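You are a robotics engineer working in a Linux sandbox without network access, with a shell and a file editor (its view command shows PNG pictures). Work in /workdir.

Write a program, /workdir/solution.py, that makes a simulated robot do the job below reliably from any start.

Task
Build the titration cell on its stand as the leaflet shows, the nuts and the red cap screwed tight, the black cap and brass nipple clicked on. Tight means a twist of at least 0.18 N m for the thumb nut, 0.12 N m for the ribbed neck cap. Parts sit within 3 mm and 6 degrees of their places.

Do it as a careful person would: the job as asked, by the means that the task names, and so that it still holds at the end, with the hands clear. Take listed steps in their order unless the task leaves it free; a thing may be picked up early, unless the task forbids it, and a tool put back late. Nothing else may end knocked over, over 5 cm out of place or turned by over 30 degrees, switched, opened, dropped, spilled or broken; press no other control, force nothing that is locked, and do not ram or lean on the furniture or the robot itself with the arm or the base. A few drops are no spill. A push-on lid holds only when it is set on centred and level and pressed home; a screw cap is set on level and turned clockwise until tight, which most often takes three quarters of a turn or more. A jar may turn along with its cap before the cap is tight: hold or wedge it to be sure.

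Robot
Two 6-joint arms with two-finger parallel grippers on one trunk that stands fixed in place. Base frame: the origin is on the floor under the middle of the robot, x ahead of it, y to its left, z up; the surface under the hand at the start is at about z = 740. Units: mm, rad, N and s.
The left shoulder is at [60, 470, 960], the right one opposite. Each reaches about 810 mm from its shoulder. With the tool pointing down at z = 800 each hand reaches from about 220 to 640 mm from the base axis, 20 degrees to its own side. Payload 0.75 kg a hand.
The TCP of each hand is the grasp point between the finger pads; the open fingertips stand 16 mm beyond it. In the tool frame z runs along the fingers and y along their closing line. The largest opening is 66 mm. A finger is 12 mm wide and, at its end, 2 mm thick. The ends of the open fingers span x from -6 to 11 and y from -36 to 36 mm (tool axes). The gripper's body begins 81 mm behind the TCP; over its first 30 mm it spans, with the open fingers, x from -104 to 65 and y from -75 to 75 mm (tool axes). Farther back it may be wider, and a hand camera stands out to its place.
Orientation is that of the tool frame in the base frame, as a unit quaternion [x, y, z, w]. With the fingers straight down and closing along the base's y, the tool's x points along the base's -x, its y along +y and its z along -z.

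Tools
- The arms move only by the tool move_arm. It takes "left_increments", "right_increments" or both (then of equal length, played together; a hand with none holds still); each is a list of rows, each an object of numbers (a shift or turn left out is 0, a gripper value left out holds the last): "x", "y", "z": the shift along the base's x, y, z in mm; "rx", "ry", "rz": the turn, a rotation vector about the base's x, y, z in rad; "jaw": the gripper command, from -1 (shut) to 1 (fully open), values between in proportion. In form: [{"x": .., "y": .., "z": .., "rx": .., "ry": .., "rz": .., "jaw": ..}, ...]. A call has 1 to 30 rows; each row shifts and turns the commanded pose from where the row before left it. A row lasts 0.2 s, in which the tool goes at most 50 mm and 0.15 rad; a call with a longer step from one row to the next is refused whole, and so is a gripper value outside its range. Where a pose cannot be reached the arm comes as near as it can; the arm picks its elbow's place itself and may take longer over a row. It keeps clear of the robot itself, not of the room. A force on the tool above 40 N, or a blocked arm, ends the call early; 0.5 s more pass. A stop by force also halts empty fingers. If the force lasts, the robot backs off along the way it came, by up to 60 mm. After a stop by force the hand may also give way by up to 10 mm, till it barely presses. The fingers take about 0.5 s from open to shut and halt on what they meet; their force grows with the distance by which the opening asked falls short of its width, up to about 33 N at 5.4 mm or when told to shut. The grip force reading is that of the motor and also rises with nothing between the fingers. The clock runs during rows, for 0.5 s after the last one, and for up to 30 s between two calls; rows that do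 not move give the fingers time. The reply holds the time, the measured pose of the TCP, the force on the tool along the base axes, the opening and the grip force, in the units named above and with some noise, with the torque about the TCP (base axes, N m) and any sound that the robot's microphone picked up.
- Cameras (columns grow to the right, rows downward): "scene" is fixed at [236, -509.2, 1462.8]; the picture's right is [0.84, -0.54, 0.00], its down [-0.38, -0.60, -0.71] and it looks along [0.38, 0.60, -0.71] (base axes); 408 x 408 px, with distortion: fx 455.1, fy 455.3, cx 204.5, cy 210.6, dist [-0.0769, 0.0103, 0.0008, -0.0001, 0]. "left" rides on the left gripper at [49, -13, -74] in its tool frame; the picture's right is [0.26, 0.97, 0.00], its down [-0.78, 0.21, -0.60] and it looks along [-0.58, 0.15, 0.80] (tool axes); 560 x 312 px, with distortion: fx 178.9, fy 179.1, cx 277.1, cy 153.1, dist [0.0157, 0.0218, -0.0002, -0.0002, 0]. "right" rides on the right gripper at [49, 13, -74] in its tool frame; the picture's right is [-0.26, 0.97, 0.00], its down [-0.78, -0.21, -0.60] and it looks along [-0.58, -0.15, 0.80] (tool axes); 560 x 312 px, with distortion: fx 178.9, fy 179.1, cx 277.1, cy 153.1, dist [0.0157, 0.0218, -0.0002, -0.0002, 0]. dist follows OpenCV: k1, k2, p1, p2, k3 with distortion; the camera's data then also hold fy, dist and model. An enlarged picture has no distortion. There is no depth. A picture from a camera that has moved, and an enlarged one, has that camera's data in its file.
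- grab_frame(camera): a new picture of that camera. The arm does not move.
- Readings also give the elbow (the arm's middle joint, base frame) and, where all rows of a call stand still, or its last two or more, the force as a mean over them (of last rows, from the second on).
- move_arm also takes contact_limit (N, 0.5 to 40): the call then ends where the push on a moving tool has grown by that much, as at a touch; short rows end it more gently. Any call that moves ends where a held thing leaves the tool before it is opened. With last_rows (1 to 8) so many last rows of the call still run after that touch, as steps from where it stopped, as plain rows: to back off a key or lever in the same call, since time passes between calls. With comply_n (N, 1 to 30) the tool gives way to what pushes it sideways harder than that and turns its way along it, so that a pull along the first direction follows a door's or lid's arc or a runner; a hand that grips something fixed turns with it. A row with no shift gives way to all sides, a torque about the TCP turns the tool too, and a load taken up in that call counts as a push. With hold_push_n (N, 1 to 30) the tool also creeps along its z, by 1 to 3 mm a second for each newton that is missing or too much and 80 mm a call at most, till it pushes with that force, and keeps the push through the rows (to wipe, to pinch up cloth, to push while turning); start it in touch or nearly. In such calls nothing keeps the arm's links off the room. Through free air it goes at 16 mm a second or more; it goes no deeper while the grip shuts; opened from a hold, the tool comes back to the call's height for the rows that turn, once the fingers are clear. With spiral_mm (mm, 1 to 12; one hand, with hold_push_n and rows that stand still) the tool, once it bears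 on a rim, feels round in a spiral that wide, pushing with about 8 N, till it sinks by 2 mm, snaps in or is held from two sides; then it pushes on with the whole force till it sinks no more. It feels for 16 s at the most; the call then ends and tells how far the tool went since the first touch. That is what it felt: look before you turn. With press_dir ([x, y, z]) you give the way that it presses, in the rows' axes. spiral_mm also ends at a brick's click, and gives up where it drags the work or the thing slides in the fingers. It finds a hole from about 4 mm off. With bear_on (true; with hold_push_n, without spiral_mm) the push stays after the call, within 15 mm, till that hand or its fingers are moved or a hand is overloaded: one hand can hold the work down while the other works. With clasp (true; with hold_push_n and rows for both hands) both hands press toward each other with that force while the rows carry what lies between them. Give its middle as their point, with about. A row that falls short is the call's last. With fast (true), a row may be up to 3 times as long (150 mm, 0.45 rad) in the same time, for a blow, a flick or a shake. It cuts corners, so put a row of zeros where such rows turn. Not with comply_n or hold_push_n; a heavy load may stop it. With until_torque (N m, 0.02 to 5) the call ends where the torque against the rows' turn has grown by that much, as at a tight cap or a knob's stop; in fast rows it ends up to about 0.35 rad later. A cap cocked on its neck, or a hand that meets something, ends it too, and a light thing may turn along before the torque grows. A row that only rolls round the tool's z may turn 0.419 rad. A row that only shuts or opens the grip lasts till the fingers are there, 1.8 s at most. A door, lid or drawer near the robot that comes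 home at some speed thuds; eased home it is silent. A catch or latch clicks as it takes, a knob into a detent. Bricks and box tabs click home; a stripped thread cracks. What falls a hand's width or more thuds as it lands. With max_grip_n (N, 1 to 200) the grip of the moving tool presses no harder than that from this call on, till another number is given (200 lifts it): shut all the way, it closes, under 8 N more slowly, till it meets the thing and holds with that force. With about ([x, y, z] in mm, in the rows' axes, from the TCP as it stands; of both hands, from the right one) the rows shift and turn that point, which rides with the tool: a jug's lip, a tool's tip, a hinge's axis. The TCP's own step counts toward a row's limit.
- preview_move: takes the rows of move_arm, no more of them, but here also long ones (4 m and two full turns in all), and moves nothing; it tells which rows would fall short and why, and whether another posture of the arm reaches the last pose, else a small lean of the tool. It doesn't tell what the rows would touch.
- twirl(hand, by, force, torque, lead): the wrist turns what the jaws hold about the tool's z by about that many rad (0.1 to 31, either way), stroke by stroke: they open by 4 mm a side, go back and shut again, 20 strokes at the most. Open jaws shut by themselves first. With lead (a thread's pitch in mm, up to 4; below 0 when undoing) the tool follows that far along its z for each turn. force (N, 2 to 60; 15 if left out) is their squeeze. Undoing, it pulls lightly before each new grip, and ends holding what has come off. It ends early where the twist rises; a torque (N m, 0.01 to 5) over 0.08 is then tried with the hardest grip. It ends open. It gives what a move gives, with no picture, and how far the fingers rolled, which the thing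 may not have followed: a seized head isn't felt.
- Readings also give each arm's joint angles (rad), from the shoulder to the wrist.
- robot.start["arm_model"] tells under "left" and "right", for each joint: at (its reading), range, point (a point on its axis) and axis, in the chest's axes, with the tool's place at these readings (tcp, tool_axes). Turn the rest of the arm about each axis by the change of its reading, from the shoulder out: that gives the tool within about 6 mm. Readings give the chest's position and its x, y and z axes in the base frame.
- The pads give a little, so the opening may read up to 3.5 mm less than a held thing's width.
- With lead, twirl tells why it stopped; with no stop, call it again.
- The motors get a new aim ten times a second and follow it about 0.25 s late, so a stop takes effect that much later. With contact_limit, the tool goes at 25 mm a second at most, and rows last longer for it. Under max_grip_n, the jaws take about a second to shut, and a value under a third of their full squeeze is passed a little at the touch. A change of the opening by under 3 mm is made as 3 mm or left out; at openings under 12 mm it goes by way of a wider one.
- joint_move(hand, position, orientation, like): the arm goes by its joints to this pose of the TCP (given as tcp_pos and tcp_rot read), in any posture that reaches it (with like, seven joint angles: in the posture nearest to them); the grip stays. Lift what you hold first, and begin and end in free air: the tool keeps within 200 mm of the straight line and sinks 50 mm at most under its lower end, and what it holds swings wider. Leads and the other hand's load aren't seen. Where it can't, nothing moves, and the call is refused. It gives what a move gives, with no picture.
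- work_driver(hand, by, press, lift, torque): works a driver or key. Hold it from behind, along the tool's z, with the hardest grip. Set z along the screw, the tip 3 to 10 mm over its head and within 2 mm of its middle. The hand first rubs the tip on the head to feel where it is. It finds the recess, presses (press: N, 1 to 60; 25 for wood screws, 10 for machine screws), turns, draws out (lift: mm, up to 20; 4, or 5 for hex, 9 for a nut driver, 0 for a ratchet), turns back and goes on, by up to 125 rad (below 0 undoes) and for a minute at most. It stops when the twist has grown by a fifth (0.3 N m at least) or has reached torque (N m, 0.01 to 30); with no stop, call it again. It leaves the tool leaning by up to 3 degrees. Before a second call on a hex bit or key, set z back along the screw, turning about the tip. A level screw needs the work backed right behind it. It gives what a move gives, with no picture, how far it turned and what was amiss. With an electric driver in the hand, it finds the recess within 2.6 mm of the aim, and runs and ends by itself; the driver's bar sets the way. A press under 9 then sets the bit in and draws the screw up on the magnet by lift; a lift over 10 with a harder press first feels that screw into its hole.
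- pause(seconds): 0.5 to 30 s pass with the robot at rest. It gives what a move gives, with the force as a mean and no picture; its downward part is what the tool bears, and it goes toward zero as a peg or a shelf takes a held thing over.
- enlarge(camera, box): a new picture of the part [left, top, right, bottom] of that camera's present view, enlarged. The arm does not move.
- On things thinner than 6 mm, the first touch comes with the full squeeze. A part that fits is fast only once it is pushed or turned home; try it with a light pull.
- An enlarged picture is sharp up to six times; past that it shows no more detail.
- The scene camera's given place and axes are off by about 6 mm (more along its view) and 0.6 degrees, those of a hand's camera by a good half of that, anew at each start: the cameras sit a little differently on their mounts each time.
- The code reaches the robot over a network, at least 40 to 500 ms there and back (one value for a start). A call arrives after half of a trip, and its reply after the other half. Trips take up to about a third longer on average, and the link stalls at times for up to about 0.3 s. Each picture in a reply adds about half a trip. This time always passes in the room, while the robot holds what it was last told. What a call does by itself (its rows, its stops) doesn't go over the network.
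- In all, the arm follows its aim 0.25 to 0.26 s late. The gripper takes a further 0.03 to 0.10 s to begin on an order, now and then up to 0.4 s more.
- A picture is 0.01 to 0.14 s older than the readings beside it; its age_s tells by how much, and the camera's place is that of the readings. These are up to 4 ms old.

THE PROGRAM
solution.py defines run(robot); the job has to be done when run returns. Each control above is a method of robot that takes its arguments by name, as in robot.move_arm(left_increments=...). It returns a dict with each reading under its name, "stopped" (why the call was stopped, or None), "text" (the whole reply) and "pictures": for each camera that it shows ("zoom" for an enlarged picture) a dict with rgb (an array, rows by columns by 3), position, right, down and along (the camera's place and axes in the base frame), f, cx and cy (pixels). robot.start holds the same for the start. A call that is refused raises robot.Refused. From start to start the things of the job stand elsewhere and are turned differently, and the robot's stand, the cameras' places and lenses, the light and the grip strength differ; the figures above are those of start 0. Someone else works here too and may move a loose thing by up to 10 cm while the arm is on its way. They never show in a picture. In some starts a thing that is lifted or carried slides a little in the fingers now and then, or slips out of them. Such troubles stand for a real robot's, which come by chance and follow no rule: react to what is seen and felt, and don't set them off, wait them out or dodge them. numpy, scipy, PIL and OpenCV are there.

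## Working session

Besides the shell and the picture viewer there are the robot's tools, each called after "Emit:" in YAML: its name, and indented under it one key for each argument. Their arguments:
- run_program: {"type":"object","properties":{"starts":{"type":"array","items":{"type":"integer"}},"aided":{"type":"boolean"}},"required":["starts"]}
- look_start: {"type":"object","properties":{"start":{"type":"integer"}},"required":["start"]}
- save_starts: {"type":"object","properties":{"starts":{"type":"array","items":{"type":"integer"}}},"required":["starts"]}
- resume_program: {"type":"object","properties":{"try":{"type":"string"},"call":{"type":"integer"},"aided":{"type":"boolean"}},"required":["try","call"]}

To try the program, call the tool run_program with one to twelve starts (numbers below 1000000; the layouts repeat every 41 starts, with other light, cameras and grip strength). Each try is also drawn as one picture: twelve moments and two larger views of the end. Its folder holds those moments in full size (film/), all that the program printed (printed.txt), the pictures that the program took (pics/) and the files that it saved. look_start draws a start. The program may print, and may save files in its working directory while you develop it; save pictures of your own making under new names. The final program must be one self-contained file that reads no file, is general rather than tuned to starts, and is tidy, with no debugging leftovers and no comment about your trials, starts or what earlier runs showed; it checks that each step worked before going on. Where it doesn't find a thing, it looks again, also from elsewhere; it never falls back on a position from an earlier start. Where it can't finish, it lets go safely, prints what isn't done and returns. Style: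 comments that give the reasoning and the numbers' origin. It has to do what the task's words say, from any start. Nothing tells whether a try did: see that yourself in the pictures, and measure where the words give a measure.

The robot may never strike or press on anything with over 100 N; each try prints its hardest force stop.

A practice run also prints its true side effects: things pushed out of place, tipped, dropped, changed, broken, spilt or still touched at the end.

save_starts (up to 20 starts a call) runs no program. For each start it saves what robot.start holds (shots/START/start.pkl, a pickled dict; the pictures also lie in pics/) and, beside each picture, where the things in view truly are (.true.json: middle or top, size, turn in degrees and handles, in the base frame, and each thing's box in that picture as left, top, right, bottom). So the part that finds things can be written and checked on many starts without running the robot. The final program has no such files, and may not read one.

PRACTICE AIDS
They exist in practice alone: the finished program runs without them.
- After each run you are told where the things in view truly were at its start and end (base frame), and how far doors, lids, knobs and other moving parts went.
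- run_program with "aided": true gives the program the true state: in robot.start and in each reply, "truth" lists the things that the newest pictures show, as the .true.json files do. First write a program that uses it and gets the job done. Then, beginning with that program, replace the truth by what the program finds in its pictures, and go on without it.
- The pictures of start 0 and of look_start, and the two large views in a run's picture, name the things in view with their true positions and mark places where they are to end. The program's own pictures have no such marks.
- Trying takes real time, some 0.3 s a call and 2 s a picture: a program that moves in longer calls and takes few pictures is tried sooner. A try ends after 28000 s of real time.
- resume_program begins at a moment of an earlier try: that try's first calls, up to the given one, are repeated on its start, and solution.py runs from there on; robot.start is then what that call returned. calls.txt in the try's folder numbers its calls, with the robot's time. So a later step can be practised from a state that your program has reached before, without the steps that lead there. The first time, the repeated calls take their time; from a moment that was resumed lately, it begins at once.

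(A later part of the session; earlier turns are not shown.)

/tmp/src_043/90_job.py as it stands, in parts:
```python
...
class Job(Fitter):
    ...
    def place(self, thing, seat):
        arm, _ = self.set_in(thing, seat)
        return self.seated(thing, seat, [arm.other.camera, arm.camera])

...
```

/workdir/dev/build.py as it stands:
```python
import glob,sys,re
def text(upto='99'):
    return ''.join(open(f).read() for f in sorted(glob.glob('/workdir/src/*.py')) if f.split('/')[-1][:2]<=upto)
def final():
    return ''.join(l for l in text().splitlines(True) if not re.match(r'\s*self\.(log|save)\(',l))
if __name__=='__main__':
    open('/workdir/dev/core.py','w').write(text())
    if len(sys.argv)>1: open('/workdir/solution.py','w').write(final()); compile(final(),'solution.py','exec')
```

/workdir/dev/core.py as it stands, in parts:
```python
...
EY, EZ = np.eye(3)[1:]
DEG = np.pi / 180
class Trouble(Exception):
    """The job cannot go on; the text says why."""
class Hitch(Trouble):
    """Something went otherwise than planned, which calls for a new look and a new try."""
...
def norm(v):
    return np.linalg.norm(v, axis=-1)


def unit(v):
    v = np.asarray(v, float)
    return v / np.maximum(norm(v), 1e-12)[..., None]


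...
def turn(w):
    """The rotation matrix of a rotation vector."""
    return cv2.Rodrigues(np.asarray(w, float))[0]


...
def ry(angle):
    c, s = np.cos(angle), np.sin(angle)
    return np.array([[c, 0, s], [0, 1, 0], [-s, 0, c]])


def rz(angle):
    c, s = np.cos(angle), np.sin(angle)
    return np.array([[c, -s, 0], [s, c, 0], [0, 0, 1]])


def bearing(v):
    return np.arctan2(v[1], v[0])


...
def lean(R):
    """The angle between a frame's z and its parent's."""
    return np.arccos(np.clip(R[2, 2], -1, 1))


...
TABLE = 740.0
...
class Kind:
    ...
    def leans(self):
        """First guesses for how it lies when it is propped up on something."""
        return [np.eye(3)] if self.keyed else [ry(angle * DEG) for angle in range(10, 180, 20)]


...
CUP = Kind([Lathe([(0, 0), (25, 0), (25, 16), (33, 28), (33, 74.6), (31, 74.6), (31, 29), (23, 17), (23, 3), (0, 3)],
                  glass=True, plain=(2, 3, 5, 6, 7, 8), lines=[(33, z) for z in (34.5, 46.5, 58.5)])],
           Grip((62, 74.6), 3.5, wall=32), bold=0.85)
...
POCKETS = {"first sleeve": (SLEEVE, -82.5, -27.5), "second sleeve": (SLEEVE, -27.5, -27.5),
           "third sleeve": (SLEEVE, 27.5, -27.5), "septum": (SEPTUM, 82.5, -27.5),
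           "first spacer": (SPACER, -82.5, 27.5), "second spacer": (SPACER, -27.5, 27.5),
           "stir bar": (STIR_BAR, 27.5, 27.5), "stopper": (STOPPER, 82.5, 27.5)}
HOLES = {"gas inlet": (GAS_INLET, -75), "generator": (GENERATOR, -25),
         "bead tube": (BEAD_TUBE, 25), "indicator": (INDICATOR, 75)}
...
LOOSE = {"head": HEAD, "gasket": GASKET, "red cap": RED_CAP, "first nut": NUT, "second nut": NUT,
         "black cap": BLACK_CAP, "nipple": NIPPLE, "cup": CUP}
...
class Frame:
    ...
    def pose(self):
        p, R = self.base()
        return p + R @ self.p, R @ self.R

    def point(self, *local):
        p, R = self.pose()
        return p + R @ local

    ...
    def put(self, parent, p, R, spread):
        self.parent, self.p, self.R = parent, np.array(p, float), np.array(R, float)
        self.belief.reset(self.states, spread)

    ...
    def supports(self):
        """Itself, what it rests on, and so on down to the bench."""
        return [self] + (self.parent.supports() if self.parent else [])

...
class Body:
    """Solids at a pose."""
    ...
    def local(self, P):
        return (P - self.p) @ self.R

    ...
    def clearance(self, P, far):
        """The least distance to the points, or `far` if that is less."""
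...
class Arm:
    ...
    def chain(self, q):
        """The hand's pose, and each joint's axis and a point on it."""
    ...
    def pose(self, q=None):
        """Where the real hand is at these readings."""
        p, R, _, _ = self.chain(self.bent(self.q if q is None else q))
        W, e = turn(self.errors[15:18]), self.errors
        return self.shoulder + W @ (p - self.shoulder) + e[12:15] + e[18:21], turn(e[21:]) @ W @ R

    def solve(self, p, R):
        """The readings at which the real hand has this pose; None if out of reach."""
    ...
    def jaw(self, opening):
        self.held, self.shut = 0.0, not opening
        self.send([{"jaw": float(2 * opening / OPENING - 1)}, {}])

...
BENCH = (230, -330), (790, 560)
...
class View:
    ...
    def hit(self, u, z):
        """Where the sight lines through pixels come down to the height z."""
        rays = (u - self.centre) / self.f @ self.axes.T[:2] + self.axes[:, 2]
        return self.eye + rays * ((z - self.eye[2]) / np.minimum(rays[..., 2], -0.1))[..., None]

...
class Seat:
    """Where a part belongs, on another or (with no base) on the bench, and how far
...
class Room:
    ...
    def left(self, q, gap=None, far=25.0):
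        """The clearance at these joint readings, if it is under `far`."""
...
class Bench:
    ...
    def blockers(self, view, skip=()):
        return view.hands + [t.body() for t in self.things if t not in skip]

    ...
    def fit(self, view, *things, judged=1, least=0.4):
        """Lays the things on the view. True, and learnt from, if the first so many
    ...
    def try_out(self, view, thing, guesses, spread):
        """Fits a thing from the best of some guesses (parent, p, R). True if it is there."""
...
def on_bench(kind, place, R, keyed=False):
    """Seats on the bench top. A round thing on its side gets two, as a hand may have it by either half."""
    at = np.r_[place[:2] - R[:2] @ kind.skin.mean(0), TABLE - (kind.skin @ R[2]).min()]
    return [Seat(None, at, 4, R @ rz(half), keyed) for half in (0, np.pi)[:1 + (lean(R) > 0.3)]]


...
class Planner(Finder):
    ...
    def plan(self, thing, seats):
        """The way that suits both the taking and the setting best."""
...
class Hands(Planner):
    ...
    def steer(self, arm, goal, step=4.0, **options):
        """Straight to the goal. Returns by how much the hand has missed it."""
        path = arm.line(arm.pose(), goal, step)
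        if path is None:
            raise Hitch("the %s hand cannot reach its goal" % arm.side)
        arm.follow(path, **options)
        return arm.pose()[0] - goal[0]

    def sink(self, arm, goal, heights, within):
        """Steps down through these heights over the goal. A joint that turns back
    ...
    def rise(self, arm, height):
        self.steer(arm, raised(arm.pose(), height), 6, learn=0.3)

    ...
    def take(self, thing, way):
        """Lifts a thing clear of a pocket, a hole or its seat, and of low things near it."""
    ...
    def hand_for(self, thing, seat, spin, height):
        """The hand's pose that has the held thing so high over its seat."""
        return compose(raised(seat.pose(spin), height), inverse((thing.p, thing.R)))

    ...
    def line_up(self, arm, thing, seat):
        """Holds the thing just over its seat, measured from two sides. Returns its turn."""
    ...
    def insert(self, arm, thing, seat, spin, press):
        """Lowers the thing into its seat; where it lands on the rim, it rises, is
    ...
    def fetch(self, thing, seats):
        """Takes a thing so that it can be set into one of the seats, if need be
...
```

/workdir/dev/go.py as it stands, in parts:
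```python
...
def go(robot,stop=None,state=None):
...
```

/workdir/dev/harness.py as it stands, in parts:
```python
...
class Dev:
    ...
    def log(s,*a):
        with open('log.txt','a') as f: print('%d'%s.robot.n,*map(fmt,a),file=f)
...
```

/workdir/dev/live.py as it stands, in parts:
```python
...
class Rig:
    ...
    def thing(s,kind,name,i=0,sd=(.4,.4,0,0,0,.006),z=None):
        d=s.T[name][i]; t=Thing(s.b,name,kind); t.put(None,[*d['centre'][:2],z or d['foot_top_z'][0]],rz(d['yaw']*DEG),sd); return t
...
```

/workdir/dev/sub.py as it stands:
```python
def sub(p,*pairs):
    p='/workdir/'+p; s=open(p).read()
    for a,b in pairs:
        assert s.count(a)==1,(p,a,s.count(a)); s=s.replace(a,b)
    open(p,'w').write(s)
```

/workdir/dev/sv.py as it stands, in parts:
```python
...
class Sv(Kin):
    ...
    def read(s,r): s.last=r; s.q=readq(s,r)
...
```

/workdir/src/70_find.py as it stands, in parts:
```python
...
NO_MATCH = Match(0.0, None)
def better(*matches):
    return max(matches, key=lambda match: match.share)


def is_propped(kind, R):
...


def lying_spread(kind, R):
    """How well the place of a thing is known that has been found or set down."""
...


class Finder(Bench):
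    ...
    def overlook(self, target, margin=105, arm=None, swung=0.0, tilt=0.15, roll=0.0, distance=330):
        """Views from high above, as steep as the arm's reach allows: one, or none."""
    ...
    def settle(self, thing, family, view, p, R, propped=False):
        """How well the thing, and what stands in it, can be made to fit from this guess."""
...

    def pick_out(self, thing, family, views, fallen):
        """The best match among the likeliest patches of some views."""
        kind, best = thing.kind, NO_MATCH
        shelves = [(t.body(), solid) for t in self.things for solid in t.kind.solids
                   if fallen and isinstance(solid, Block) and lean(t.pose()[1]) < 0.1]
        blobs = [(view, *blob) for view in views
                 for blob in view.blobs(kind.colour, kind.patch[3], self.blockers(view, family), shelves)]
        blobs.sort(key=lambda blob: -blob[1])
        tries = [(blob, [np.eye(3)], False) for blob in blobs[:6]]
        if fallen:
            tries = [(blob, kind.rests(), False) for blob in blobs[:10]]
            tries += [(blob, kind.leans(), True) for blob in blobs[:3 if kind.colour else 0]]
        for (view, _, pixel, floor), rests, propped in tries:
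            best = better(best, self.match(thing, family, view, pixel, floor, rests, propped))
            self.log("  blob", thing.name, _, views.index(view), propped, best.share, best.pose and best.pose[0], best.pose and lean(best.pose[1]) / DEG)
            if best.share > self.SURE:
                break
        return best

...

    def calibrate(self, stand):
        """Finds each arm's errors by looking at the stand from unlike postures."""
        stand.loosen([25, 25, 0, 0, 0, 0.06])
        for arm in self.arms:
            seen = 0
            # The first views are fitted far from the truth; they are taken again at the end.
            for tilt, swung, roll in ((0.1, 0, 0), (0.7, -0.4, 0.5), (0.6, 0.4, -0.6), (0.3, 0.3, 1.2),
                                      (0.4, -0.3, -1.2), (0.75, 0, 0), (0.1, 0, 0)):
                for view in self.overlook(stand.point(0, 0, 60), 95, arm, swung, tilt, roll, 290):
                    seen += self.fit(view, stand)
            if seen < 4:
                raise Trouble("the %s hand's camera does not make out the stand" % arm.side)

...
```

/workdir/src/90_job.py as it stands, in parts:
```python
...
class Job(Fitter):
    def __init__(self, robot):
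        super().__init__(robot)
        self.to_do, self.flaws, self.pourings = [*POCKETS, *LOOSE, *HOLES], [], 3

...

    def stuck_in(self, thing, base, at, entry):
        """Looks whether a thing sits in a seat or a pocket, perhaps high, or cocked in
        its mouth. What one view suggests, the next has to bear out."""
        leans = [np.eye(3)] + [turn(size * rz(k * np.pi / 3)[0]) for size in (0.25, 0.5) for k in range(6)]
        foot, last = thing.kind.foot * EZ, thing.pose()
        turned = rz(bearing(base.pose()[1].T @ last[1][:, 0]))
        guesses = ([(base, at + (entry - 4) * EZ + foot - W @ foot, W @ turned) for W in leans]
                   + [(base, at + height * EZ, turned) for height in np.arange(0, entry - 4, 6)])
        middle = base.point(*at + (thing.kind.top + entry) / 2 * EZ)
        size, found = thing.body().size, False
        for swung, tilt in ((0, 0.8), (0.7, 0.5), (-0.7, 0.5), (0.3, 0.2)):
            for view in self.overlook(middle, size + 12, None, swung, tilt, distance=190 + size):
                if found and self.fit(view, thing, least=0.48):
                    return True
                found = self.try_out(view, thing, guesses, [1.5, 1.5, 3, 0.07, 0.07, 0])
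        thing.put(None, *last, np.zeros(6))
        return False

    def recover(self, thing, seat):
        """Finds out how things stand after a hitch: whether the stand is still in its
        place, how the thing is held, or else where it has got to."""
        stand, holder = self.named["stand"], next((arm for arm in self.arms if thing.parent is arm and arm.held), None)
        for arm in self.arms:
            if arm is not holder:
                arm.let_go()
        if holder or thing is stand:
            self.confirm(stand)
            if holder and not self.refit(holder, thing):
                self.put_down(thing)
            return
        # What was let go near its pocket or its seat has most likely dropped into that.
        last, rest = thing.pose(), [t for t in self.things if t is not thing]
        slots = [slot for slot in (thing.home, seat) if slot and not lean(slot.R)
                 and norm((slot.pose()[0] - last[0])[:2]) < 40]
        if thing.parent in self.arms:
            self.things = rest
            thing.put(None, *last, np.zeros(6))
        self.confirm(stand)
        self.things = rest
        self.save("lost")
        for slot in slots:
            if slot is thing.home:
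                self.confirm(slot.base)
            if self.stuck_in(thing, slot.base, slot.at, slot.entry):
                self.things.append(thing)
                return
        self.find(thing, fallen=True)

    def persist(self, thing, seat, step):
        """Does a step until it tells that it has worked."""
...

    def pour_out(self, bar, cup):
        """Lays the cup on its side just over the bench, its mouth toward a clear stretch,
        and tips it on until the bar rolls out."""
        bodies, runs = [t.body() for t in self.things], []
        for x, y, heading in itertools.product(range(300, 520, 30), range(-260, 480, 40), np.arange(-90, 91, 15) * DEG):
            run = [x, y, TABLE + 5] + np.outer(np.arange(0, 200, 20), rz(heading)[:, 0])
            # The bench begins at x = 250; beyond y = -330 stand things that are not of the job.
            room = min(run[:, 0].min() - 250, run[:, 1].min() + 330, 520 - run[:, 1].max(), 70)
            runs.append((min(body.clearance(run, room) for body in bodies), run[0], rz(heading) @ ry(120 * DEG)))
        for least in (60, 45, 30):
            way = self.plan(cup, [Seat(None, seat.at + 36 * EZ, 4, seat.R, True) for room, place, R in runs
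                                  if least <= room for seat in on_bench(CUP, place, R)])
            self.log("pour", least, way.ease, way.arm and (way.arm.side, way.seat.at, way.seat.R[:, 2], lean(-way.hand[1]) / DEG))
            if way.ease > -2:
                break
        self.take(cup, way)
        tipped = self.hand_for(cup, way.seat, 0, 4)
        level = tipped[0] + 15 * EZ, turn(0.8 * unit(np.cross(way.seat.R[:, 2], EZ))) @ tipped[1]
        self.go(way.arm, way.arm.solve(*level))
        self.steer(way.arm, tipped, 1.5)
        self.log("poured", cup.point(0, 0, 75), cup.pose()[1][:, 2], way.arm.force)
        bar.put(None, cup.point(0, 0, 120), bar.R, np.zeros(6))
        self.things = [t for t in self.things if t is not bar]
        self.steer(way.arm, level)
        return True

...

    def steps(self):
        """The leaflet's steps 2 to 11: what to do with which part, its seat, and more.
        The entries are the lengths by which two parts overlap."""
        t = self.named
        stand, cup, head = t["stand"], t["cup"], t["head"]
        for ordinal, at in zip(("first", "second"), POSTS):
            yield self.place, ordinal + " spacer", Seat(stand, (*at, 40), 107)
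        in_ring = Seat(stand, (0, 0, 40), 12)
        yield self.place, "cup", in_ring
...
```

```bash
cd /workdir; python3 - <<'EOF'
import sys; sys.path.insert(0,'dev')
from sub import sub
s=open('src/70_find.py').read()
a=s.index('    def pick_out('); b=s.index('    def calibrate(')
s=s[:a]+'''    def pick_out(self, thing, family, views, fallen, done=()):
        """The best match among the likeliest patches of some views, leaving out the places that are done."""
        kind, best = thing.kind, NO_MATCH
        shelves = [(t.body(), solid) for t in self.things for solid in t.kind.solids
                   if fallen and isinstance(solid, Block) and lean(t.pose()[1]) < 0.1]
        blobs = [(view, strength, pixel, floor) for view in views for strength, pixel, floor in
                 view.blobs(kind.colour, kind.patch[3], self.blockers(view, family), shelves)
                 if all(norm(view.hit(pixel, body.middle[2]) - body.middle) > body.size for body in done)]
        blobs.sort(key=lambda blob: -blob[1])
        tries = [(blob, [np.eye(3)], False) for blob in blobs[:6]]
        if fallen:
            tries = [(blob, kind.rests(), False) for blob in blobs[:10]]
            tries += [(blob, kind.leans(), True) for blob in blobs[:3 if kind.colour else 0]]
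        for (view, _, pixel, floor), rests, propped in tries:
            best = better(best, self.match(thing, family, view, pixel, floor, rests, propped))
            self.log("  blob", thing.name, _, views.index(view), propped, best.share, best.pose and best.pose[0], best.pose and lean(best.pose[1]) / DEG)
            if best.share > self.SURE:
                break
        return best

    def sift(self, thing, family, views, fallen, done):
        """The best of up to three matches in some views. A look from nearer tells a true
        match from a chance one; the places looked at so are added to those that are done."""
        best = NO_MATCH
        for _ in range(3):
            match = self.pick_out(thing, family, views, fallen, done)
            if match.share <= self.MAYBE or (match.share >= self.SURE and not fallen):
                return better(best, match)
            body = Body(thing.kind.solids, *match.pose)
            done.append(body)
            for view in self.overlook(body.middle, body.size + 15, tilt=0.3, distance=200 + body.size):
                again = self.settle(thing, family, view, *match.pose, is_propped(thing.kind, match.pose[1]))
                match = better(again, self.pick_out(thing, family, [view], fallen))
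            self.log("  near", thing.name, match.share, match.pose and match.pose[0])
            best = better(best, match)
            if best.share > self.SURE:
                break
        return best

    def find(self, thing, views=(), fallen=False):
        """Looks in the given views, then round its last place and on over the whole
        bench, and then all over again from other sides. What has fallen may lie on
        any of its sides, and on other things, so that chance matches come out higher.
        Once the whole bench has shown nothing better, a fainter match will do."""
        family, last = self.family(thing), np.r_[thing.pose()[0][:2], TABLE + 10]
        self.things = [t for t in self.things if t not in family]
        points, best = [last] + sorted(self.GRID, key=lambda point: norm(point - last)), NO_MATCH
        for swung, tilt, enough in ((0, 0.15, self.LIKELY + 0.1 * fallen), (0.6, 0.45, 0.41), (-0.6, 0.45, 0.37)):
            fresh, done = (self.overlook(point, 115, swung=swung, tilt=tilt) for point in points), []
            for some in itertools.chain([views], fresh):
                best = better(best, self.sift(thing, family, some, fallen, done))
                self.log("find", thing.name, best.share, best.pose and best.pose[0])
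                if best.share > enough:
                    thing.put(None, *best.pose, lying_spread(thing.kind, best.pose[1]))
                    self.things += family
                    if fallen:
                        body = thing.body()
                        for view in self.overlook(body.middle, body.size + 15, None, 0.6, 0.6, 0, 200 + body.size):
                            self.fit(view, thing)
                    return
            views = ()
        raise Trouble("the %s is nowhere to be seen" % thing.name)

'''+s[b:]
open('src/70_find.py','w').write(s)

s=open('src/90_job.py').read()
a=s.index('    def pour_out('); b=s.index('    def steps(')
s=s[:a]+'''    def drop_in(self, bar, seat, along):
        """Lets the bar go 36 mm over the bottom, which is as deep in the cup as the fingers can open."""
        cup, drop = seat.base, 36
        turns = [rz(along - bearing(cup.pose()[1][:, 0]) + end) @ ry(side * np.pi / 2)
                 for end in (0, np.pi) for side in (1, -1)]
        way = self.fetch(bar, [Seat(cup, seat.at + drop * EZ - R[:, 2] * bar.kind.top / 2, seat.entry + 4 - drop, R,
                                    keyed=True, play=4) for R in turns])
        arm, over, hold = way.arm, way.seat, (bar.p, bar.R)
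        spin = self.line_up(arm, bar, over)
        # The fingers hide most of the bar, so its hold is better known from the taking.
        bar.put(arm, *hold, self.SLIDE)
        self.sink(arm, self.hand_for(bar, over, spin, 0), (over.entry, 20, 10, 4, 0), 1.0)
        self.log("bar at", cup.body().local(bar.point(0, 0, 12.5)), arm.force)
        arm.jaw(bar.kind.grip.width + over.play)
        bar.put(cup, over.at - drop * EZ, over.R, np.zeros(6))
        self.rise(arm, over.entry + 10)
        if not self.lies_in(bar, seat):
            raise Hitch("it is not in the cup")

    def pour_out(self, bar, cup):
        """Holds the cup on its side, its mouth toward a clear stretch of the bench, and tips it on.
        The bar slides out once the wall slopes by 30 degrees, and runs on for up to 100 mm.
        The mouth stays 36 mm up, which leaves room for the gripper's body beneath."""
        bodies, runs = [t.body() for t in self.things], []
        for x, y, heading in itertools.product(range(300, 520, 30), range(-260, 480, 40), range(-90, 91, 15)):
            run = [x, y, TABLE + 5] + np.outer(np.arange(0, 200, 20), rz(heading * DEG)[:, 0])
            room = min((run[:, :2] - BENCH[0]).min(), (BENCH[1] - run[:, :2]).min(), 70)
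            runs += [(min(body.clearance(run, room) for body in bodies), Seat(None, seat.at + 40 * EZ, 4, seat.R, True))
                     for seat in on_bench(CUP, run[0], rz(heading * DEG) @ ry(122 * DEG))]
        ways = (self.plan(cup, [seat for room, seat in runs if room >= least]) for least in (60, 45, 30))
        way = next((way for way in ways if way.ease > -2), None)
        self.log("pour", way and (way.ease, way.arm.side, way.seat.at, way.seat.R[:, 2], lean(-way.hand[1]) / DEG))
        if way:
            self.take(cup, way)
            tipped = self.hand_for(cup, way.seat, 0, 0)
            level = tipped[0], turn(0.8 * unit(np.cross(way.seat.R[:, 2], EZ))) @ tipped[1]
            self.go(way.arm, way.arm.solve(*level))
            self.steer(way.arm, tipped, 2)
            self.log("poured", cup.point(0, 0, 75), cup.pose()[1][:, 2], way.arm.force)
            bar.put(None, cup.point(0, 0, 150), bar.R, np.zeros(6))
            self.steer(way.arm, level)

    def lay_in(self, bar, seat, in_ring):
        """The stir bar is to lie in the middle of the cup, along the line of the posts. No finger
        reaches the bottom, so a bar that has bounced astray is poured out and dropped in anew."""
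        cup, stand = seat.base, in_ring.base
        for pourings_left in (3, 2, 1, 0):
            if bar.parent is not cup:
                self.drop_in(bar, seat, bearing(stand.R[:, 0]))
            off, across = norm(bar.point(0, 0, bar.kind.top / 2) - seat.pose()[0]), bar.pose()[1][:, 2] @ stand.R[:, 1]
            self.log("SEATED bar", (bar.point(0, 0, 12.5) - cup.pose()[0]) @ stand.R, np.arcsin(across) / DEG)
            if off < 2.8 and abs(across) < np.sin(5.5 * DEG):
                return True
            if pourings_left:
                with contextlib.suppress(Hitch):
                    self.pour_out(bar, cup)
                self.persist(cup, in_ring, lambda: self.place(cup, in_ring))
                if not self.lies_in(bar, seat):
                    self.find(bar, fallen=True)
        # The rest can be built all the same.
        self.flaws.append("the stir bar is not within 3 mm and 6 degrees of its place in the cup")
        return True

'''+s[b:]
open('src/90_job.py','w').write(s)
sub('src/90_job.py',
('self.to_do, self.flaws, self.pourings = [*POCKETS, *LOOSE, *HOLES], [], 3','self.to_do, self.flaws = [*POCKETS, *LOOSE, *HOLES], []'),
('''    def stuck_in(self, thing, base, at, entry):
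''','''    def stuck_in(self, thing, slot):
'''),
('''        foot, last = thing.kind.foot * EZ, thing.pose()
''','''        base, at, entry, foot, last = slot.base, slot.at, slot.entry, thing.kind.foot * EZ, thing.pose()
'''),
('''    def recover(self, thing, seat):''','''    def lies_in(self, bar, seat):
        """Looks whether, and how, the stir bar lies anywhere on the cup's floor."""
        cup, last, turns = seat.base, bar.pose(), [rz(k * np.pi / 6) for k in range(12)]
        guesses = [(cup, seat.at + at - R[:, 0] * bar.kind.top / 2, R @ seat.R)
                   for at in [np.zeros(3)] + [11 * R[:, 0] for R in turns[::2]] for R in turns[:6]]
        for swung in (0, 0.6, -0.6):
            for view in self.overlook(cup.point(0, 0, 20), 30, None, swung, distance=230):
                if self.fit(view, *cup.supports()) and self.try_out(view, bar, guesses, [5, 5, 0.05, 0, 0, 0.2]):
                    return True
        bar.put(None, *last, np.zeros(6))
        return False

    def recover(self, thing, seat):'''),
('''if slot and not lean(slot.R)
                 and norm((slot.pose()[0] - last[0])[:2]) < 40]''','''if slot and norm((slot.pose()[0] - last[0])[:2]) < 40]'''),
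('''            if self.stuck_in(thing, slot.base, slot.at, slot.entry):''','''            if (self.lies_in if lean(slot.R) else self.stuck_in)(thing, slot):'''),
)
EOF
grep -n "BENCH =" -B2 -A1 src/*.py; python3 dev/build.py; cat > dev/pour.py <<'EOF'
from go import *
def force_pour(n=1):
    """Makes the first n looks into the cup after a drop report the bar 5 mm off."""
    old=Job.drop_in; left=[n]
    def drop_in(s,bar,seat,along):
        old(s,bar,seat,along); left[0]-=1
        s.log('true offset',bar.point(0,0,12.5)-seat.pose()[0])
        if left[0]>=0: bar.p=bar.p+[6,0,0]
    Job.drop_in=drop_in
EOF
cat > solution.py <<'EOF'
import sys; sys.path.insert(0,'/workdir/dev')
from pour import *
def run(robot):
    force_pour(3); go(robot,stop='stir bar')
EOF
```

```text
src/50_vision.py-11-SIGHT = unit([0, -0.45, 1])
src/50_vision.py-12-# The corners of the part of the bench that the hands can work on.
src/50_vision.py:13:BENCH = (230, -330), (790, 560)
src/50_vision.py-14-
```

Emit:
run_program:
  starts: [123,125,127,129,131,133,136,139]

```text
start 123: the program ran to its end; ended at 1112 s after 532 calls; force stops 0; side effects: none; picture: runs/069_start123/film.png
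truly, at the start (base frame, mm): cell stand middle [466.0, 80.0, 813.0], turned -92.0 degrees; cell cup middle [625.0, 138.0, 777.0], turned -81.0 degrees; cell gasket middle [417.0, 219.0, 745.0], turned -93.0 degrees; cell head middle [359.0, 355.0, 754.0], turned -86.0 degrees; spacer middle [514.0, -58.0, 784.0], turned -90.0 degrees; spacer middle [514.0, -113.0, 784.0], turned -90.0 degrees; small stir bar middle [514.0, -168.0, 756.0], turned -90.0 degrees; joint sleeve middle [459.0, -58.0, 754.0], turned -90.0 degrees; joint sleeve middle [459.0, -113.0, 754.0], turned -90.0 degrees; joint sleeve middle [459.0, -168.0, 754.0], turned -90.0 degrees; septum plug middle [459.0, -223.0, 751.0], turned -90.0 degrees; generator electrode middle [653.0, -80.0, 806.0], turned -90.0 degrees; indicator electrode middle [653.0, -180.0, 810.0], turned -90.0 degrees; gas inlet middle [653.0, -30.0, 807.0], turned -90.0 degrees; bead tube middle [653.0, -130.0, 848.0], turned -90.0 degrees; vent stopper middle [514.0, -223.0, 754.0], turned -90.0 degrees
truly, at the end (base frame, mm): cell stand middle [376.0, 78.0, 813.0], turned -90.0 degrees; cell cup middle [376.0, 77.0, 817.0], turned -82.0 degrees; cell gasket middle [417.0, 219.0, 745.0], turned -93.0 degrees; cell head middle [359.0, 355.0, 754.0], turned -86.0 degrees; spacer middle [376.0, 133.0, 820.0], turned -37.0 degrees; spacer middle [376.0, 23.0, 820.0], turned -72.0 degrees; small stir bar middle [383.0, 83.0, 788.0], turned -73.0 degrees; joint sleeve middle [457.0, -58.0, 754.0], turned -90.0 degrees; joint sleeve middle [457.0, -113.0, 754.0], turned -90.0 degrees; joint sleeve middle [457.0, -168.0, 754.0], turned -90.0 degrees; septum plug middle [457.0, -223.0, 751.0], turned -90.0 degrees; generator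 electrode middle [653.0, -80.0, 806.0], turned -90.0 degrees; indicator electrode middle [653.0, -180.0, 810.0], turned -90.0 degrees; gas inlet middle [653.0, -30.0, 807.0], turned -90.0 degrees; bead tube middle [653.0, -130.0, 848.0], turned -90.0 degrees; vent stopper middle [512.0, -223.0, 754.0], turned -90.0 degrees
stopped after stir bar

start 125: the program ran to its end; ended at 1247 s after 764 calls; force stops 0; side effects: none; picture: runs/069_start125/film.png
truly, at the start (base frame, mm): cell stand middle [524.0, 76.0, 813.0], turned -78.0 degrees; cell cup middle [625.0, 241.0, 777.0], turned -68.0 degrees; cell gasket middle [369.0, 151.0, 745.0], turned -77.0 degrees; cell head middle [458.0, 390.0, 754.0], turned -64.0 degrees; spacer middle [443.0, -90.0, 784.0], turned -63.0 degrees; spacer middle [468.0, -139.0, 784.0], turned -63.0 degrees; small stir bar middle [493.0, -188.0, 756.0], turned -63.0 degrees; joint sleeve middle [394.0, -115.0, 754.0], turned -63.0 degrees; joint sleeve middle [419.0, -164.0, 754.0], turned -63.0 degrees; joint sleeve middle [444.0, -213.0, 754.0], turned -63.0 degrees; septum plug middle [469.0, -262.0, 751.0], turned -63.0 degrees; generator electrode middle [638.0, -131.0, 806.0], turned -75.0 degrees; indicator electrode middle [663.0, -227.0, 810.0], turned -75.0 degrees; gas inlet middle [626.0, -82.0, 807.0], turned -75.0 degrees; bead tube middle [651.0, -179.0, 848.0], turned -75.0 degrees; vent stopper middle [518.0, -237.0, 754.0], turned -63.0 degrees
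truly, at the end (base frame, mm): cell stand middle [398.0, 95.0, 813.0], turned -86.0 degrees; cell cup middle [397.0, 95.0, 817.0], turned -106.0 degrees; cell gasket middle [309.0, 258.0, 745.0], turned -73.0 degrees; cell head middle [458.0, 390.0, 754.0], turned -64.0 degrees; spacer middle [394.0, 150.0, 820.0], turned -12.0 degrees; spacer middle [402.0, 40.0, 820.0], turned -21.0 degrees; small stir bar middle [397.0, 95.0, 788.0], turned -175.0 degrees; joint sleeve middle [394.0, -115.0, 754.0], turned -63.0 degrees; joint sleeve middle [419.0, -164.0, 754.0], turned -63.0 degrees; joint sleeve middle [444.0, -213.0, 754.0], turned -63.0 degrees; septum plug middle [469.0, -262.0, 751.0], turned -63.0 degrees; generator electrode middle [638.0, -131.0, 806.0], turned -75.0 degrees; indicator electrode middle [663.0, -227.0, 810.0], turned -75.0 degrees; gas inlet middle [626.0, -82.0, 807.0], turned -75.0 degrees; bead tube middle [651.0, -179.0, 848.0], turned -75.0 degrees; vent stopper middle [518.0, -237.0, 754.0], turned -63.0 degrees
stopped after stir bar

start 127: the program ran to its end; ended at 810 s after 396 calls; force stops 0; side effects: none; picture: runs/069_start127/film.png
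truly, at the start (base frame, mm): cell stand middle [462.0, 99.0, 813.0], turned -81.0 degrees; cell cup middle [653.0, 103.0, 777.0], turned -84.0 degrees; cell gasket middle [465.0, 248.0, 745.0], turned -93.0 degrees; cell head middle [472.0, 398.0, 754.0], turned -74.0 degrees; spacer middle [366.0, -95.0, 784.0], turned -54.0 degrees; spacer middle [398.0, -140.0, 784.0], turned -54.0 degrees; small stir bar middle [430.0, -184.0, 756.0], turned -54.0 degrees; joint sleeve middle [321.0, -127.0, 754.0], turned -54.0 degrees; joint sleeve middle [353.0, -172.0, 754.0], turned -54.0 degrees; joint sleeve middle [386.0, -217.0, 754.0], turned -54.0 degrees; septum plug middle [418.0, -261.0, 751.0], turned -54.0 degrees; generator electrode middle [602.0, -192.0, 806.0], turned -92.0 degrees; indicator electrode middle [598.0, -292.0, 810.0], turned -92.0 degrees; gas inlet middle [603.0, -143.0, 807.0], turned -92.0 degrees; bead tube middle [600.0, -242.0, 848.0], turned -92.0 degrees; vent stopper middle [462.0, -229.0, 754.0], turned -54.0 degrees
truly, at the end (base frame, mm): cell stand middle [398.0, 99.0, 813.0], turned -84.0 degrees; cell cup middle [398.0, 99.0, 817.0], turned 179.0 degrees; cell gasket middle [465.0, 248.0, 745.0], turned -93.0 degrees; cell head middle [472.0, 398.0, 754.0], turned -74.0 degrees; spacer middle [392.0, 153.0, 820.0], turned -35.0 degrees; spacer middle [404.0, 45.0, 820.0], turned -1.0 degrees; small stir bar middle [423.0, 461.0, 744.0], turned 75.0 degrees; joint sleeve middle [320.0, -128.0, 754.0], turned -55.0 degrees; joint sleeve middle [352.0, -173.0, 754.0], turned -55.0 degrees; joint sleeve middle [384.0, -218.0, 754.0], turned -55.0 degrees; septum plug middle [416.0, -262.0, 751.0], turned -54.0 degrees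; generator electrode middle [602.0, -192.0, 806.0], turned -92.0 degrees; indicator electrode middle [598.0, -292.0, 810.0], turned -92.0 degrees; gas inlet middle [603.0, -143.0, 807.0], turned -92.0 degrees; bead tube middle [600.0, -242.0, 848.0], turned -92.0 degrees; vent stopper middle [461.0, -231.0, 754.0], turned -54.0 degrees
stopped after stir bar

start 129: the program ran to its end; ended at 772 s after 413 calls; force stops 0; side effects: none; picture: runs/069_start129/film.png
truly, at the start (base frame, mm): cell stand middle [475.0, 91.0, 813.0], turned -88.0 degrees; cell cup middle [630.0, 108.0, 777.0], turned -63.0 degrees; cell gasket middle [338.0, 206.0, 745.0], turned -52.0 degrees; cell head middle [386.0, 375.0, 754.0], turned -81.0 degrees; spacer middle [399.0, -101.0, 784.0], turned -60.0 degrees; spacer middle [426.0, -149.0, 784.0], turned -60.0 degrees; small stir bar middle [454.0, -197.0, 756.0], turned -60.0 degrees; joint sleeve middle [351.0, -128.0, 754.0], turned -60.0 degrees; joint sleeve middle [379.0, -176.0, 754.0], turned -60.0 degrees; joint sleeve middle [406.0, -224.0, 754.0], turned -60.0 degrees; septum plug middle [433.0, -272.0, 751.0], turned -60.0 degrees; generator electrode middle [579.0, -182.0, 806.0], turned -94.0 degrees; indicator electrode middle [571.0, -282.0, 810.0], turned -94.0 degrees; gas inlet middle [582.0, -132.0, 807.0], turned -94.0 degrees; bead tube middle [575.0, -232.0, 848.0], turned -94.0 degrees; vent stopper middle [481.0, -244.0, 754.0], turned -60.0 degrees
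truly, at the end (base frame, mm): cell stand middle [380.0, 28.0, 813.0], turned -83.0 degrees; cell cup middle [381.0, 29.0, 817.0], turned -32.0 degrees; cell gasket middle [338.0, 206.0, 745.0], turned -52.0 degrees; cell head middle [386.0, 375.0, 754.0], turned -81.0 degrees; spacer middle [374.0, 83.0, 820.0], turned -7.0 degrees; spacer middle [387.0, -26.0, 820.0], turned -48.0 degrees; small stir bar middle [429.0, 119.0, 744.0], turned 67.0 degrees; joint sleeve middle [351.0, -129.0, 754.0], turned -60.0 degrees; joint sleeve middle [378.0, -176.0, 754.0], turned -60.0 degrees; joint sleeve middle [405.0, -224.0, 754.0], turned -60.0 degrees; septum plug middle [432.0, -272.0, 751.0], turned -60.0 degrees; generator electrode middle [579.0, -182.0, 806.0], turned -94.0 degrees; indicator electrode middle [571.0, -282.0, 810.0], turned -94.0 degrees; gas inlet middle [582.0, -132.0, 807.0], turned -94.0 degrees; bead tube middle [575.0, -232.0, 848.0], turned -94.0 degrees; vent stopper middle [480.0, -244.0, 754.0], turned -60.0 degrees
stopped after stir bar

start 131: the program ran to its end; ended at 1051 s after 558 calls; force stops 0; side effects: none; picture: runs/069_start131/film.png
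truly, at the start (base frame, mm): cell stand middle [496.0, 85.0, 813.0], turned -95.0 degrees; cell cup middle [644.0, 260.0, 777.0], turned -75.0 degrees; cell gasket middle [356.0, 146.0, 745.0], turned -77.0 degrees; cell head middle [356.0, 344.0, 754.0], turned -91.0 degrees; spacer middle [460.0, -97.0, 784.0], turned -68.0 degrees; spacer middle [481.0, -148.0, 784.0], turned -68.0 degrees; small stir bar middle [501.0, -199.0, 756.0], turned -68.0 degrees; joint sleeve middle [409.0, -117.0, 754.0], turned -68.0 degrees; joint sleeve middle [430.0, -168.0, 754.0], turned -68.0 degrees; joint sleeve middle [450.0, -219.0, 754.0], turned -68.0 degrees; septum plug middle [471.0, -270.0, 751.0], turned -68.0 degrees; generator electrode middle [647.0, -127.0, 806.0], turned -92.0 degrees; indicator electrode middle [644.0, -227.0, 810.0], turned -92.0 degrees; gas inlet middle [649.0, -77.0, 807.0], turned -92.0 degrees; bead tube middle [646.0, -177.0, 848.0], turned -92.0 degrees; vent stopper middle [522.0, -250.0, 754.0], turned -68.0 degrees
truly, at the end (base frame, mm): cell stand middle [408.0, 110.0, 813.0], turned -100.0 degrees; cell cup middle [408.0, 110.0, 817.0], turned -107.0 degrees; cell gasket middle [461.0, 468.0, 745.0], turned -31.0 degrees; cell head middle [356.0, 344.0, 754.0], turned -91.0 degrees; spacer middle [418.0, 165.0, 820.0], turned -82.0 degrees; spacer middle [399.0, 56.0, 820.0], turned -9.0 degrees; small stir bar middle [408.0, 110.0, 788.0], turned -11.0 degrees; joint sleeve middle [408.0, -117.0, 754.0], turned -68.0 degrees; joint sleeve middle [429.0, -168.0, 754.0], turned -68.0 degrees; joint sleeve middle [450.0, -219.0, 754.0], turned -68.0 degrees; septum plug middle [470.0, -270.0, 751.0], turned -68.0 degrees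; generator electrode middle [647.0, -127.0, 806.0], turned -92.0 degrees; indicator electrode middle [644.0, -227.0, 810.0], turned -92.0 degrees; gas inlet middle [649.0, -77.0, 807.0], turned -92.0 degrees; bead tube middle [646.0, -177.0, 848.0], turned -92.0 degrees; vent stopper middle [521.0, -250.0, 754.0], turned -68.0 degrees
stopped after stir bar

start 133: the program ran to its end; ended at 1033 s after 484 calls; force stops 0; side effects: none; picture: runs/069_start133/film.png
truly, at the start (base frame, mm): cell stand middle [524.0, 87.0, 813.0], turned -68.0 degrees; cell cup middle [617.0, 260.0, 777.0], turned -106.0 degrees; cell gasket middle [361.0, 127.0, 745.0], turned -122.0 degrees; cell head middle [399.0, 396.0, 754.0], turned -126.0 degrees; spacer middle [428.0, -97.0, 784.0], turned -82.0 degrees; spacer middle [436.0, -151.0, 784.0], turned -82.0 degrees; small stir bar middle [444.0, -206.0, 756.0], turned -82.0 degrees; joint sleeve middle [374.0, -104.0, 754.0], turned -82.0 degrees; joint sleeve middle [381.0, -159.0, 754.0], turned -82.0 degrees; joint sleeve middle [389.0, -213.0, 754.0], turned -82.0 degrees; septum plug middle [397.0, -268.0, 751.0], turned -82.0 degrees; generator electrode middle [591.0, -138.0, 806.0], turned -81.0 degrees; indicator electrode middle [607.0, -237.0, 810.0], turned -81.0 degrees; gas inlet middle [583.0, -89.0, 807.0], turned -81.0 degrees; bead tube middle [599.0, -188.0, 848.0], turned -81.0 degrees; vent stopper middle [451.0, -260.0, 754.0], turned -82.0 degrees
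truly, at the end (base frame, mm): cell stand middle [404.0, 112.0, 813.0], turned -74.0 degrees; cell cup middle [404.0, 112.0, 817.0], turned -175.0 degrees; cell gasket middle [296.0, -26.0, 745.0], turned -145.0 degrees; cell head middle [399.0, 396.0, 754.0], turned -126.0 degrees; spacer middle [388.0, 165.0, 820.0], turned -25.0 degrees; spacer middle [419.0, 59.0, 820.0], turned -107.0 degrees; small stir bar middle [429.0, 319.0, 744.0], turned -74.0 degrees; joint sleeve middle [374.0, -108.0, 754.0], turned -83.0 degrees; joint sleeve middle [381.0, -162.0, 754.0], turned -83.0 degrees; joint sleeve middle [387.0, -216.0, 754.0], turned -83.0 degrees; septum plug middle [394.0, -271.0, 751.0], turned -83.0 degrees; generator electrode middle [591.0, -138.0, 806.0], turned -81.0 degrees; indicator electrode middle [607.0, -237.0, 810.0], turned -81.0 degrees; gas inlet middle [583.0, -89.0, 807.0], turned -81.0 degrees; bead tube middle [599.0, -188.0, 848.0], turned -81.0 degrees; vent stopper middle [448.0, -266.0, 754.0], turned -81.0 degrees
stopped after stir bar

start 136: the program ran to its end; ended at 1110 s after 672 calls; force stops 0; side effects: none; picture: runs/069_start136/film.png
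truly, at the start (base frame, mm): cell stand middle [501.0, 68.0, 813.0], turned -110.0 degrees; cell cup middle [650.0, 174.0, 777.0], turned -82.0 degrees; cell gasket middle [394.0, 240.0, 745.0], turned -97.0 degrees; cell head middle [363.0, 391.0, 754.0], turned -79.0 degrees; spacer middle [443.0, -77.0, 784.0], turned -73.0 degrees; spacer middle [459.0, -129.0, 784.0], turned -73.0 degrees; joint sleeve middle [390.0, -93.0, 754.0], turned -73.0 degrees; joint sleeve middle [407.0, -145.0, 754.0], turned -73.0 degrees; joint sleeve middle [423.0, -198.0, 754.0], turned -73.0 degrees; septum plug middle [439.0, -250.0, 751.0], turned -73.0 degrees; generator electrode middle [661.0, -170.0, 806.0], turned -94.0 degrees; indicator electrode middle [654.0, -270.0, 810.0], turned -94.0 degrees; gas inlet middle [664.0, -121.0, 807.0], turned -94.0 degrees; bead tube middle [657.0, -220.0, 848.0], turned -94.0 degrees; vent stopper middle [491.0, -234.0, 754.0], turned -73.0 degrees; thumb nut middle [541.0, 227.0, 748.0], turned -86.0 degrees
truly, at the end (base frame, mm): cell stand middle [427.0, 95.0, 813.0], turned -109.0 degrees; cell cup middle [427.0, 94.0, 817.0], turned -37.0 degrees; cell gasket middle [394.0, 240.0, 745.0], turned -97.0 degrees; cell head middle [363.0, 391.0, 754.0], turned -79.0 degrees; spacer middle [445.0, 147.0, 820.0], turned -97.0 degrees; spacer middle [409.0, 43.0, 820.0], turned -97.0 degrees; small stir bar middle [429.0, 96.0, 788.0], turned 161.0 degrees; joint sleeve middle [390.0, -93.0, 754.0], turned -73.0 degrees; joint sleeve middle [407.0, -145.0, 754.0], turned -73.0 degrees; joint sleeve middle [423.0, -198.0, 754.0], turned -73.0 degrees; septum plug middle [440.0, -250.0, 751.0], turned -72.0 degrees; generator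 electrode middle [661.0, -170.0, 806.0], turned -94.0 degrees; indicator electrode middle [654.0, -270.0, 810.0], turned -94.0 degrees; gas inlet middle [664.0, -121.0, 807.0], turned -94.0 degrees; bead tube middle [657.0, -220.0, 848.0], turned -94.0 degrees; vent stopper middle [492.0, -234.0, 754.0], turned -73.0 degrees
stopped after stir bar

start 139: the program ran to its end; ended at 890 s after 420 calls; force stops 0; side effects: none; picture: runs/069_start139/film.png
truly, at the start (base frame, mm): cell stand middle [492.0, 90.0, 813.0], turned -107.0 degrees; cell cup middle [641.0, 249.0, 777.0], turned -97.0 degrees; cell gasket middle [445.0, 234.0, 745.0], turned -92.0 degrees; cell head middle [442.0, 372.0, 754.0], turned -120.0 degrees; spacer middle [543.0, -54.0, 784.0], turned -89.0 degrees; spacer middle [544.0, -109.0, 784.0], turned -89.0 degrees; small stir bar middle [545.0, -164.0, 756.0], turned -89.0 degrees; joint sleeve middle [488.0, -56.0, 754.0], turned -89.0 degrees; joint sleeve middle [489.0, -111.0, 754.0], turned -89.0 degrees; joint sleeve middle [490.0, -166.0, 754.0], turned -89.0 degrees; septum plug middle [492.0, -221.0, 751.0], turned -89.0 degrees; generator electrode middle [665.0, -141.0, 806.0], turned -99.0 degrees; indicator electrode middle [649.0, -240.0, 810.0], turned -99.0 degrees; gas inlet middle [672.0, -92.0, 807.0], turned -99.0 degrees; bead tube middle [657.0, -190.0, 848.0], turned -99.0 degrees; vent stopper middle [547.0, -219.0, 754.0], turned -89.0 degrees
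truly, at the end (base frame, mm): cell stand middle [372.0, 67.0, 813.0], turned -104.0 degrees; cell cup middle [372.0, 67.0, 817.0], turned -127.0 degrees; cell gasket middle [445.0, 234.0, 745.0], turned -92.0 degrees; cell head middle [442.0, 372.0, 754.0], turned -120.0 degrees; spacer middle [386.0, 121.0, 820.0], turned -39.0 degrees; spacer middle [358.0, 14.0, 820.0], turned -69.0 degrees; small stir bar middle [360.0, 358.0, 744.0], turned -87.0 degrees; joint sleeve middle [488.0, -56.0, 754.0], turned -88.0 degrees; joint sleeve middle [489.0, -111.0, 754.0], turned -88.0 degrees; joint sleeve middle [491.0, -166.0, 754.0], turned -88.0 degrees; septum plug middle [492.0, -221.0, 751.0], turned -88.0 degrees; generator electrode middle [665.0, -141.0, 806.0], turned -99.0 degrees; indicator electrode middle [649.0, -240.0, 810.0], turned -99.0 degrees; gas inlet middle [672.0, -92.0, 807.0], turned -99.0 degrees; bead tube middle [657.0, -190.0, 848.0], turned -99.0 degrees; vent stopper middle [547.0, -219.0, 754.0], turned -88.0 degrees
stopped after stir bar
```

```bash
cd /workdir; for f in runs/069*/log.txt; do echo $f; awk '/SAVED cup call/{on=1} on' $f | grep "poured\| find .*\[\|TEXT\|true off\|LOST\|FAILED\|pour None" | cut -c1-110; done
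```

```text
runs/069_start123/log.txt
262 true offset [0.1 1.1 0. ]
282 poured [ 300.6 -226.6  806.7] [-0.   0.9 -0.5] [-3.  -5.8  0.1]
319 find stir bar 0.68 [ 316.7 -209.3  744.5]
376 true offset [-0.2  0.4  0. ]
395 poured [ 299.9 -226.   807.1] [-0.   0.8 -0.5] [-1.5 -4.3  2.1]
431 find stir bar 0.68 [ 295.8 -183.6  744.5]
485 true offset [ 0.6 -1.6  0. ]
504 poured [ 300.1 -226.   806.4] [-0.   0.9 -0.5] [-3.4 -5.8  0.9]
runs/069_start125/log.txt
276 true offset [-1.3 -1.1  0. ]
295 poured [ 300.6 -227.1  806. ] [-0.   0.8 -0.5] [-1.7 -4.9  1. ]
330 find stir bar 0.62 [ 298.1 -175.8  744.5]
388 true offset [ 0.2 -2.7  0. ]
407 poured [ 300.2 -225.6  807.7] [ 0.   0.9 -0.5] [-1.6 -4.9  0.7]
443 find stir bar 0.63 [ 299.5 -231.4  744.5]
503 true offset [-1.4  0.6  0. ]
521 poured [ 300.1 -226.1  805.6] [-0.   0.8 -0.5] [-1.8 -4.4  1.2]
653 LOST cup it does not go into its place
706 find stir bar 0.69 [ 316.5 -101.7  744.5]
764 true offset [ 0.4 -0.6  0. ]
runs/069_start127/log.txt
261 true offset [ 0.4 -0.4  0. ]
280 poured [308.8 427.5 806.8] [ 0.2 -0.8 -0.5] [-2.2  2.7  2.2]
324 poured [309.4 426.8 806.1] [ 0.2 -0.8 -0.5] [-3.3  2.5  3.1]
368 poured [308.  428.1 806.5] [ 0.2 -0.8 -0.5] [-3.3  2.5  1.9]
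runs/069_start129/log.txt
254 true offset [ 0.2 -0.4  0. ]
274 poured [520.3  51.6 809.3] [ 0.2  0.8 -0.5] [-0.2 -0.5 -0.3]
325 poured [518.5  52.3 805.3] [ 0.2  0.8 -0.5] [-4.   1.8  0.9]
378 poured [520.   53.1 807.8] [ 0.2  0.8 -0.5] [-2.6  0.8  0.5]
runs/069_start131/log.txt
293 true offset [1.  0.6 0. ]
310 poured [ 300.4 -225.8  806.5] [-0.   0.9 -0.5] [-1.9 -5.5  0.3]
343 find stir bar 0.67 [376.5 -55.6 744.5]
398 true offset [-0.4 -0.3  0. ]
417 poured [ 300.2 -226.7  805.7] [-0.   0.8 -0.5] [-2.  -4.3  0.7]
465 poured [ 299.2 -227.1  805.8] [-0.   0.8 -0.5] [-2.  -6.   0.8]
502 find stir bar 0.68 [ 277.6 -122.   744.5]
558 true offset [-0.2 -0.6 -0. ]
runs/069_start133/log.txt
337 true offset [-1.   0.6  0. ]
355 poured [333.5 260.  806.2] [ 0.9 -0.  -0.5] [-5.7  2.6  1. ]
404 poured [333.4 260.5 807. ] [ 0.9  0.  -0.5] [-5.   2.   1.4]
448 poured [334.3 259.5 806.8] [ 0.9  0.  -0.5] [-5.6  2.6  0.1]
runs/069_start136/log.txt
258 true offset [ 1.9  0.2 -0. ]
277 poured [ 299.2 -227.1  805.3] [-0.   0.9 -0.5] [-1.8 -4.3  2.3]
425 LOST cup it does not go into its place
474 poured [ 300.2 -226.4  806.1] [ 0.   0.8 -0.5] [-1.8 -5.3  2.4]
506 find stir bar 0.64 [ 266.  -152.   744.5]
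562 true offset [ 1.4 -0.9  0. ]
581 poured [ 299.9 -226.3  805.1] [ 0.   0.8 -0.5] [-2.5 -4.8  0.4]
614 find stir bar 0.73 [ 354.  -161.   744.5]
672 true offset [-0.2 -1.3  0. ]
runs/069_start139/log.txt
258 true offset [-0.9 -1.4  0. ]
275 poured [300.7 384.9 807.2] [ 0.  -0.9 -0.5] [-2.5  2.6  0.8]
317 poured [309.5 388.3 806.4] [ 0.2 -0.8 -0.5] [-2.8  3.3  0.3]
349 find stir bar 0.69 [365.8 288.4 744.5]
379 true offset [-1.  -1.3  0. ]
397 poured [309.8 387.6 806.2] [ 0.2 -0.8 -0.5] [-2.8  2.6  1.6]
```

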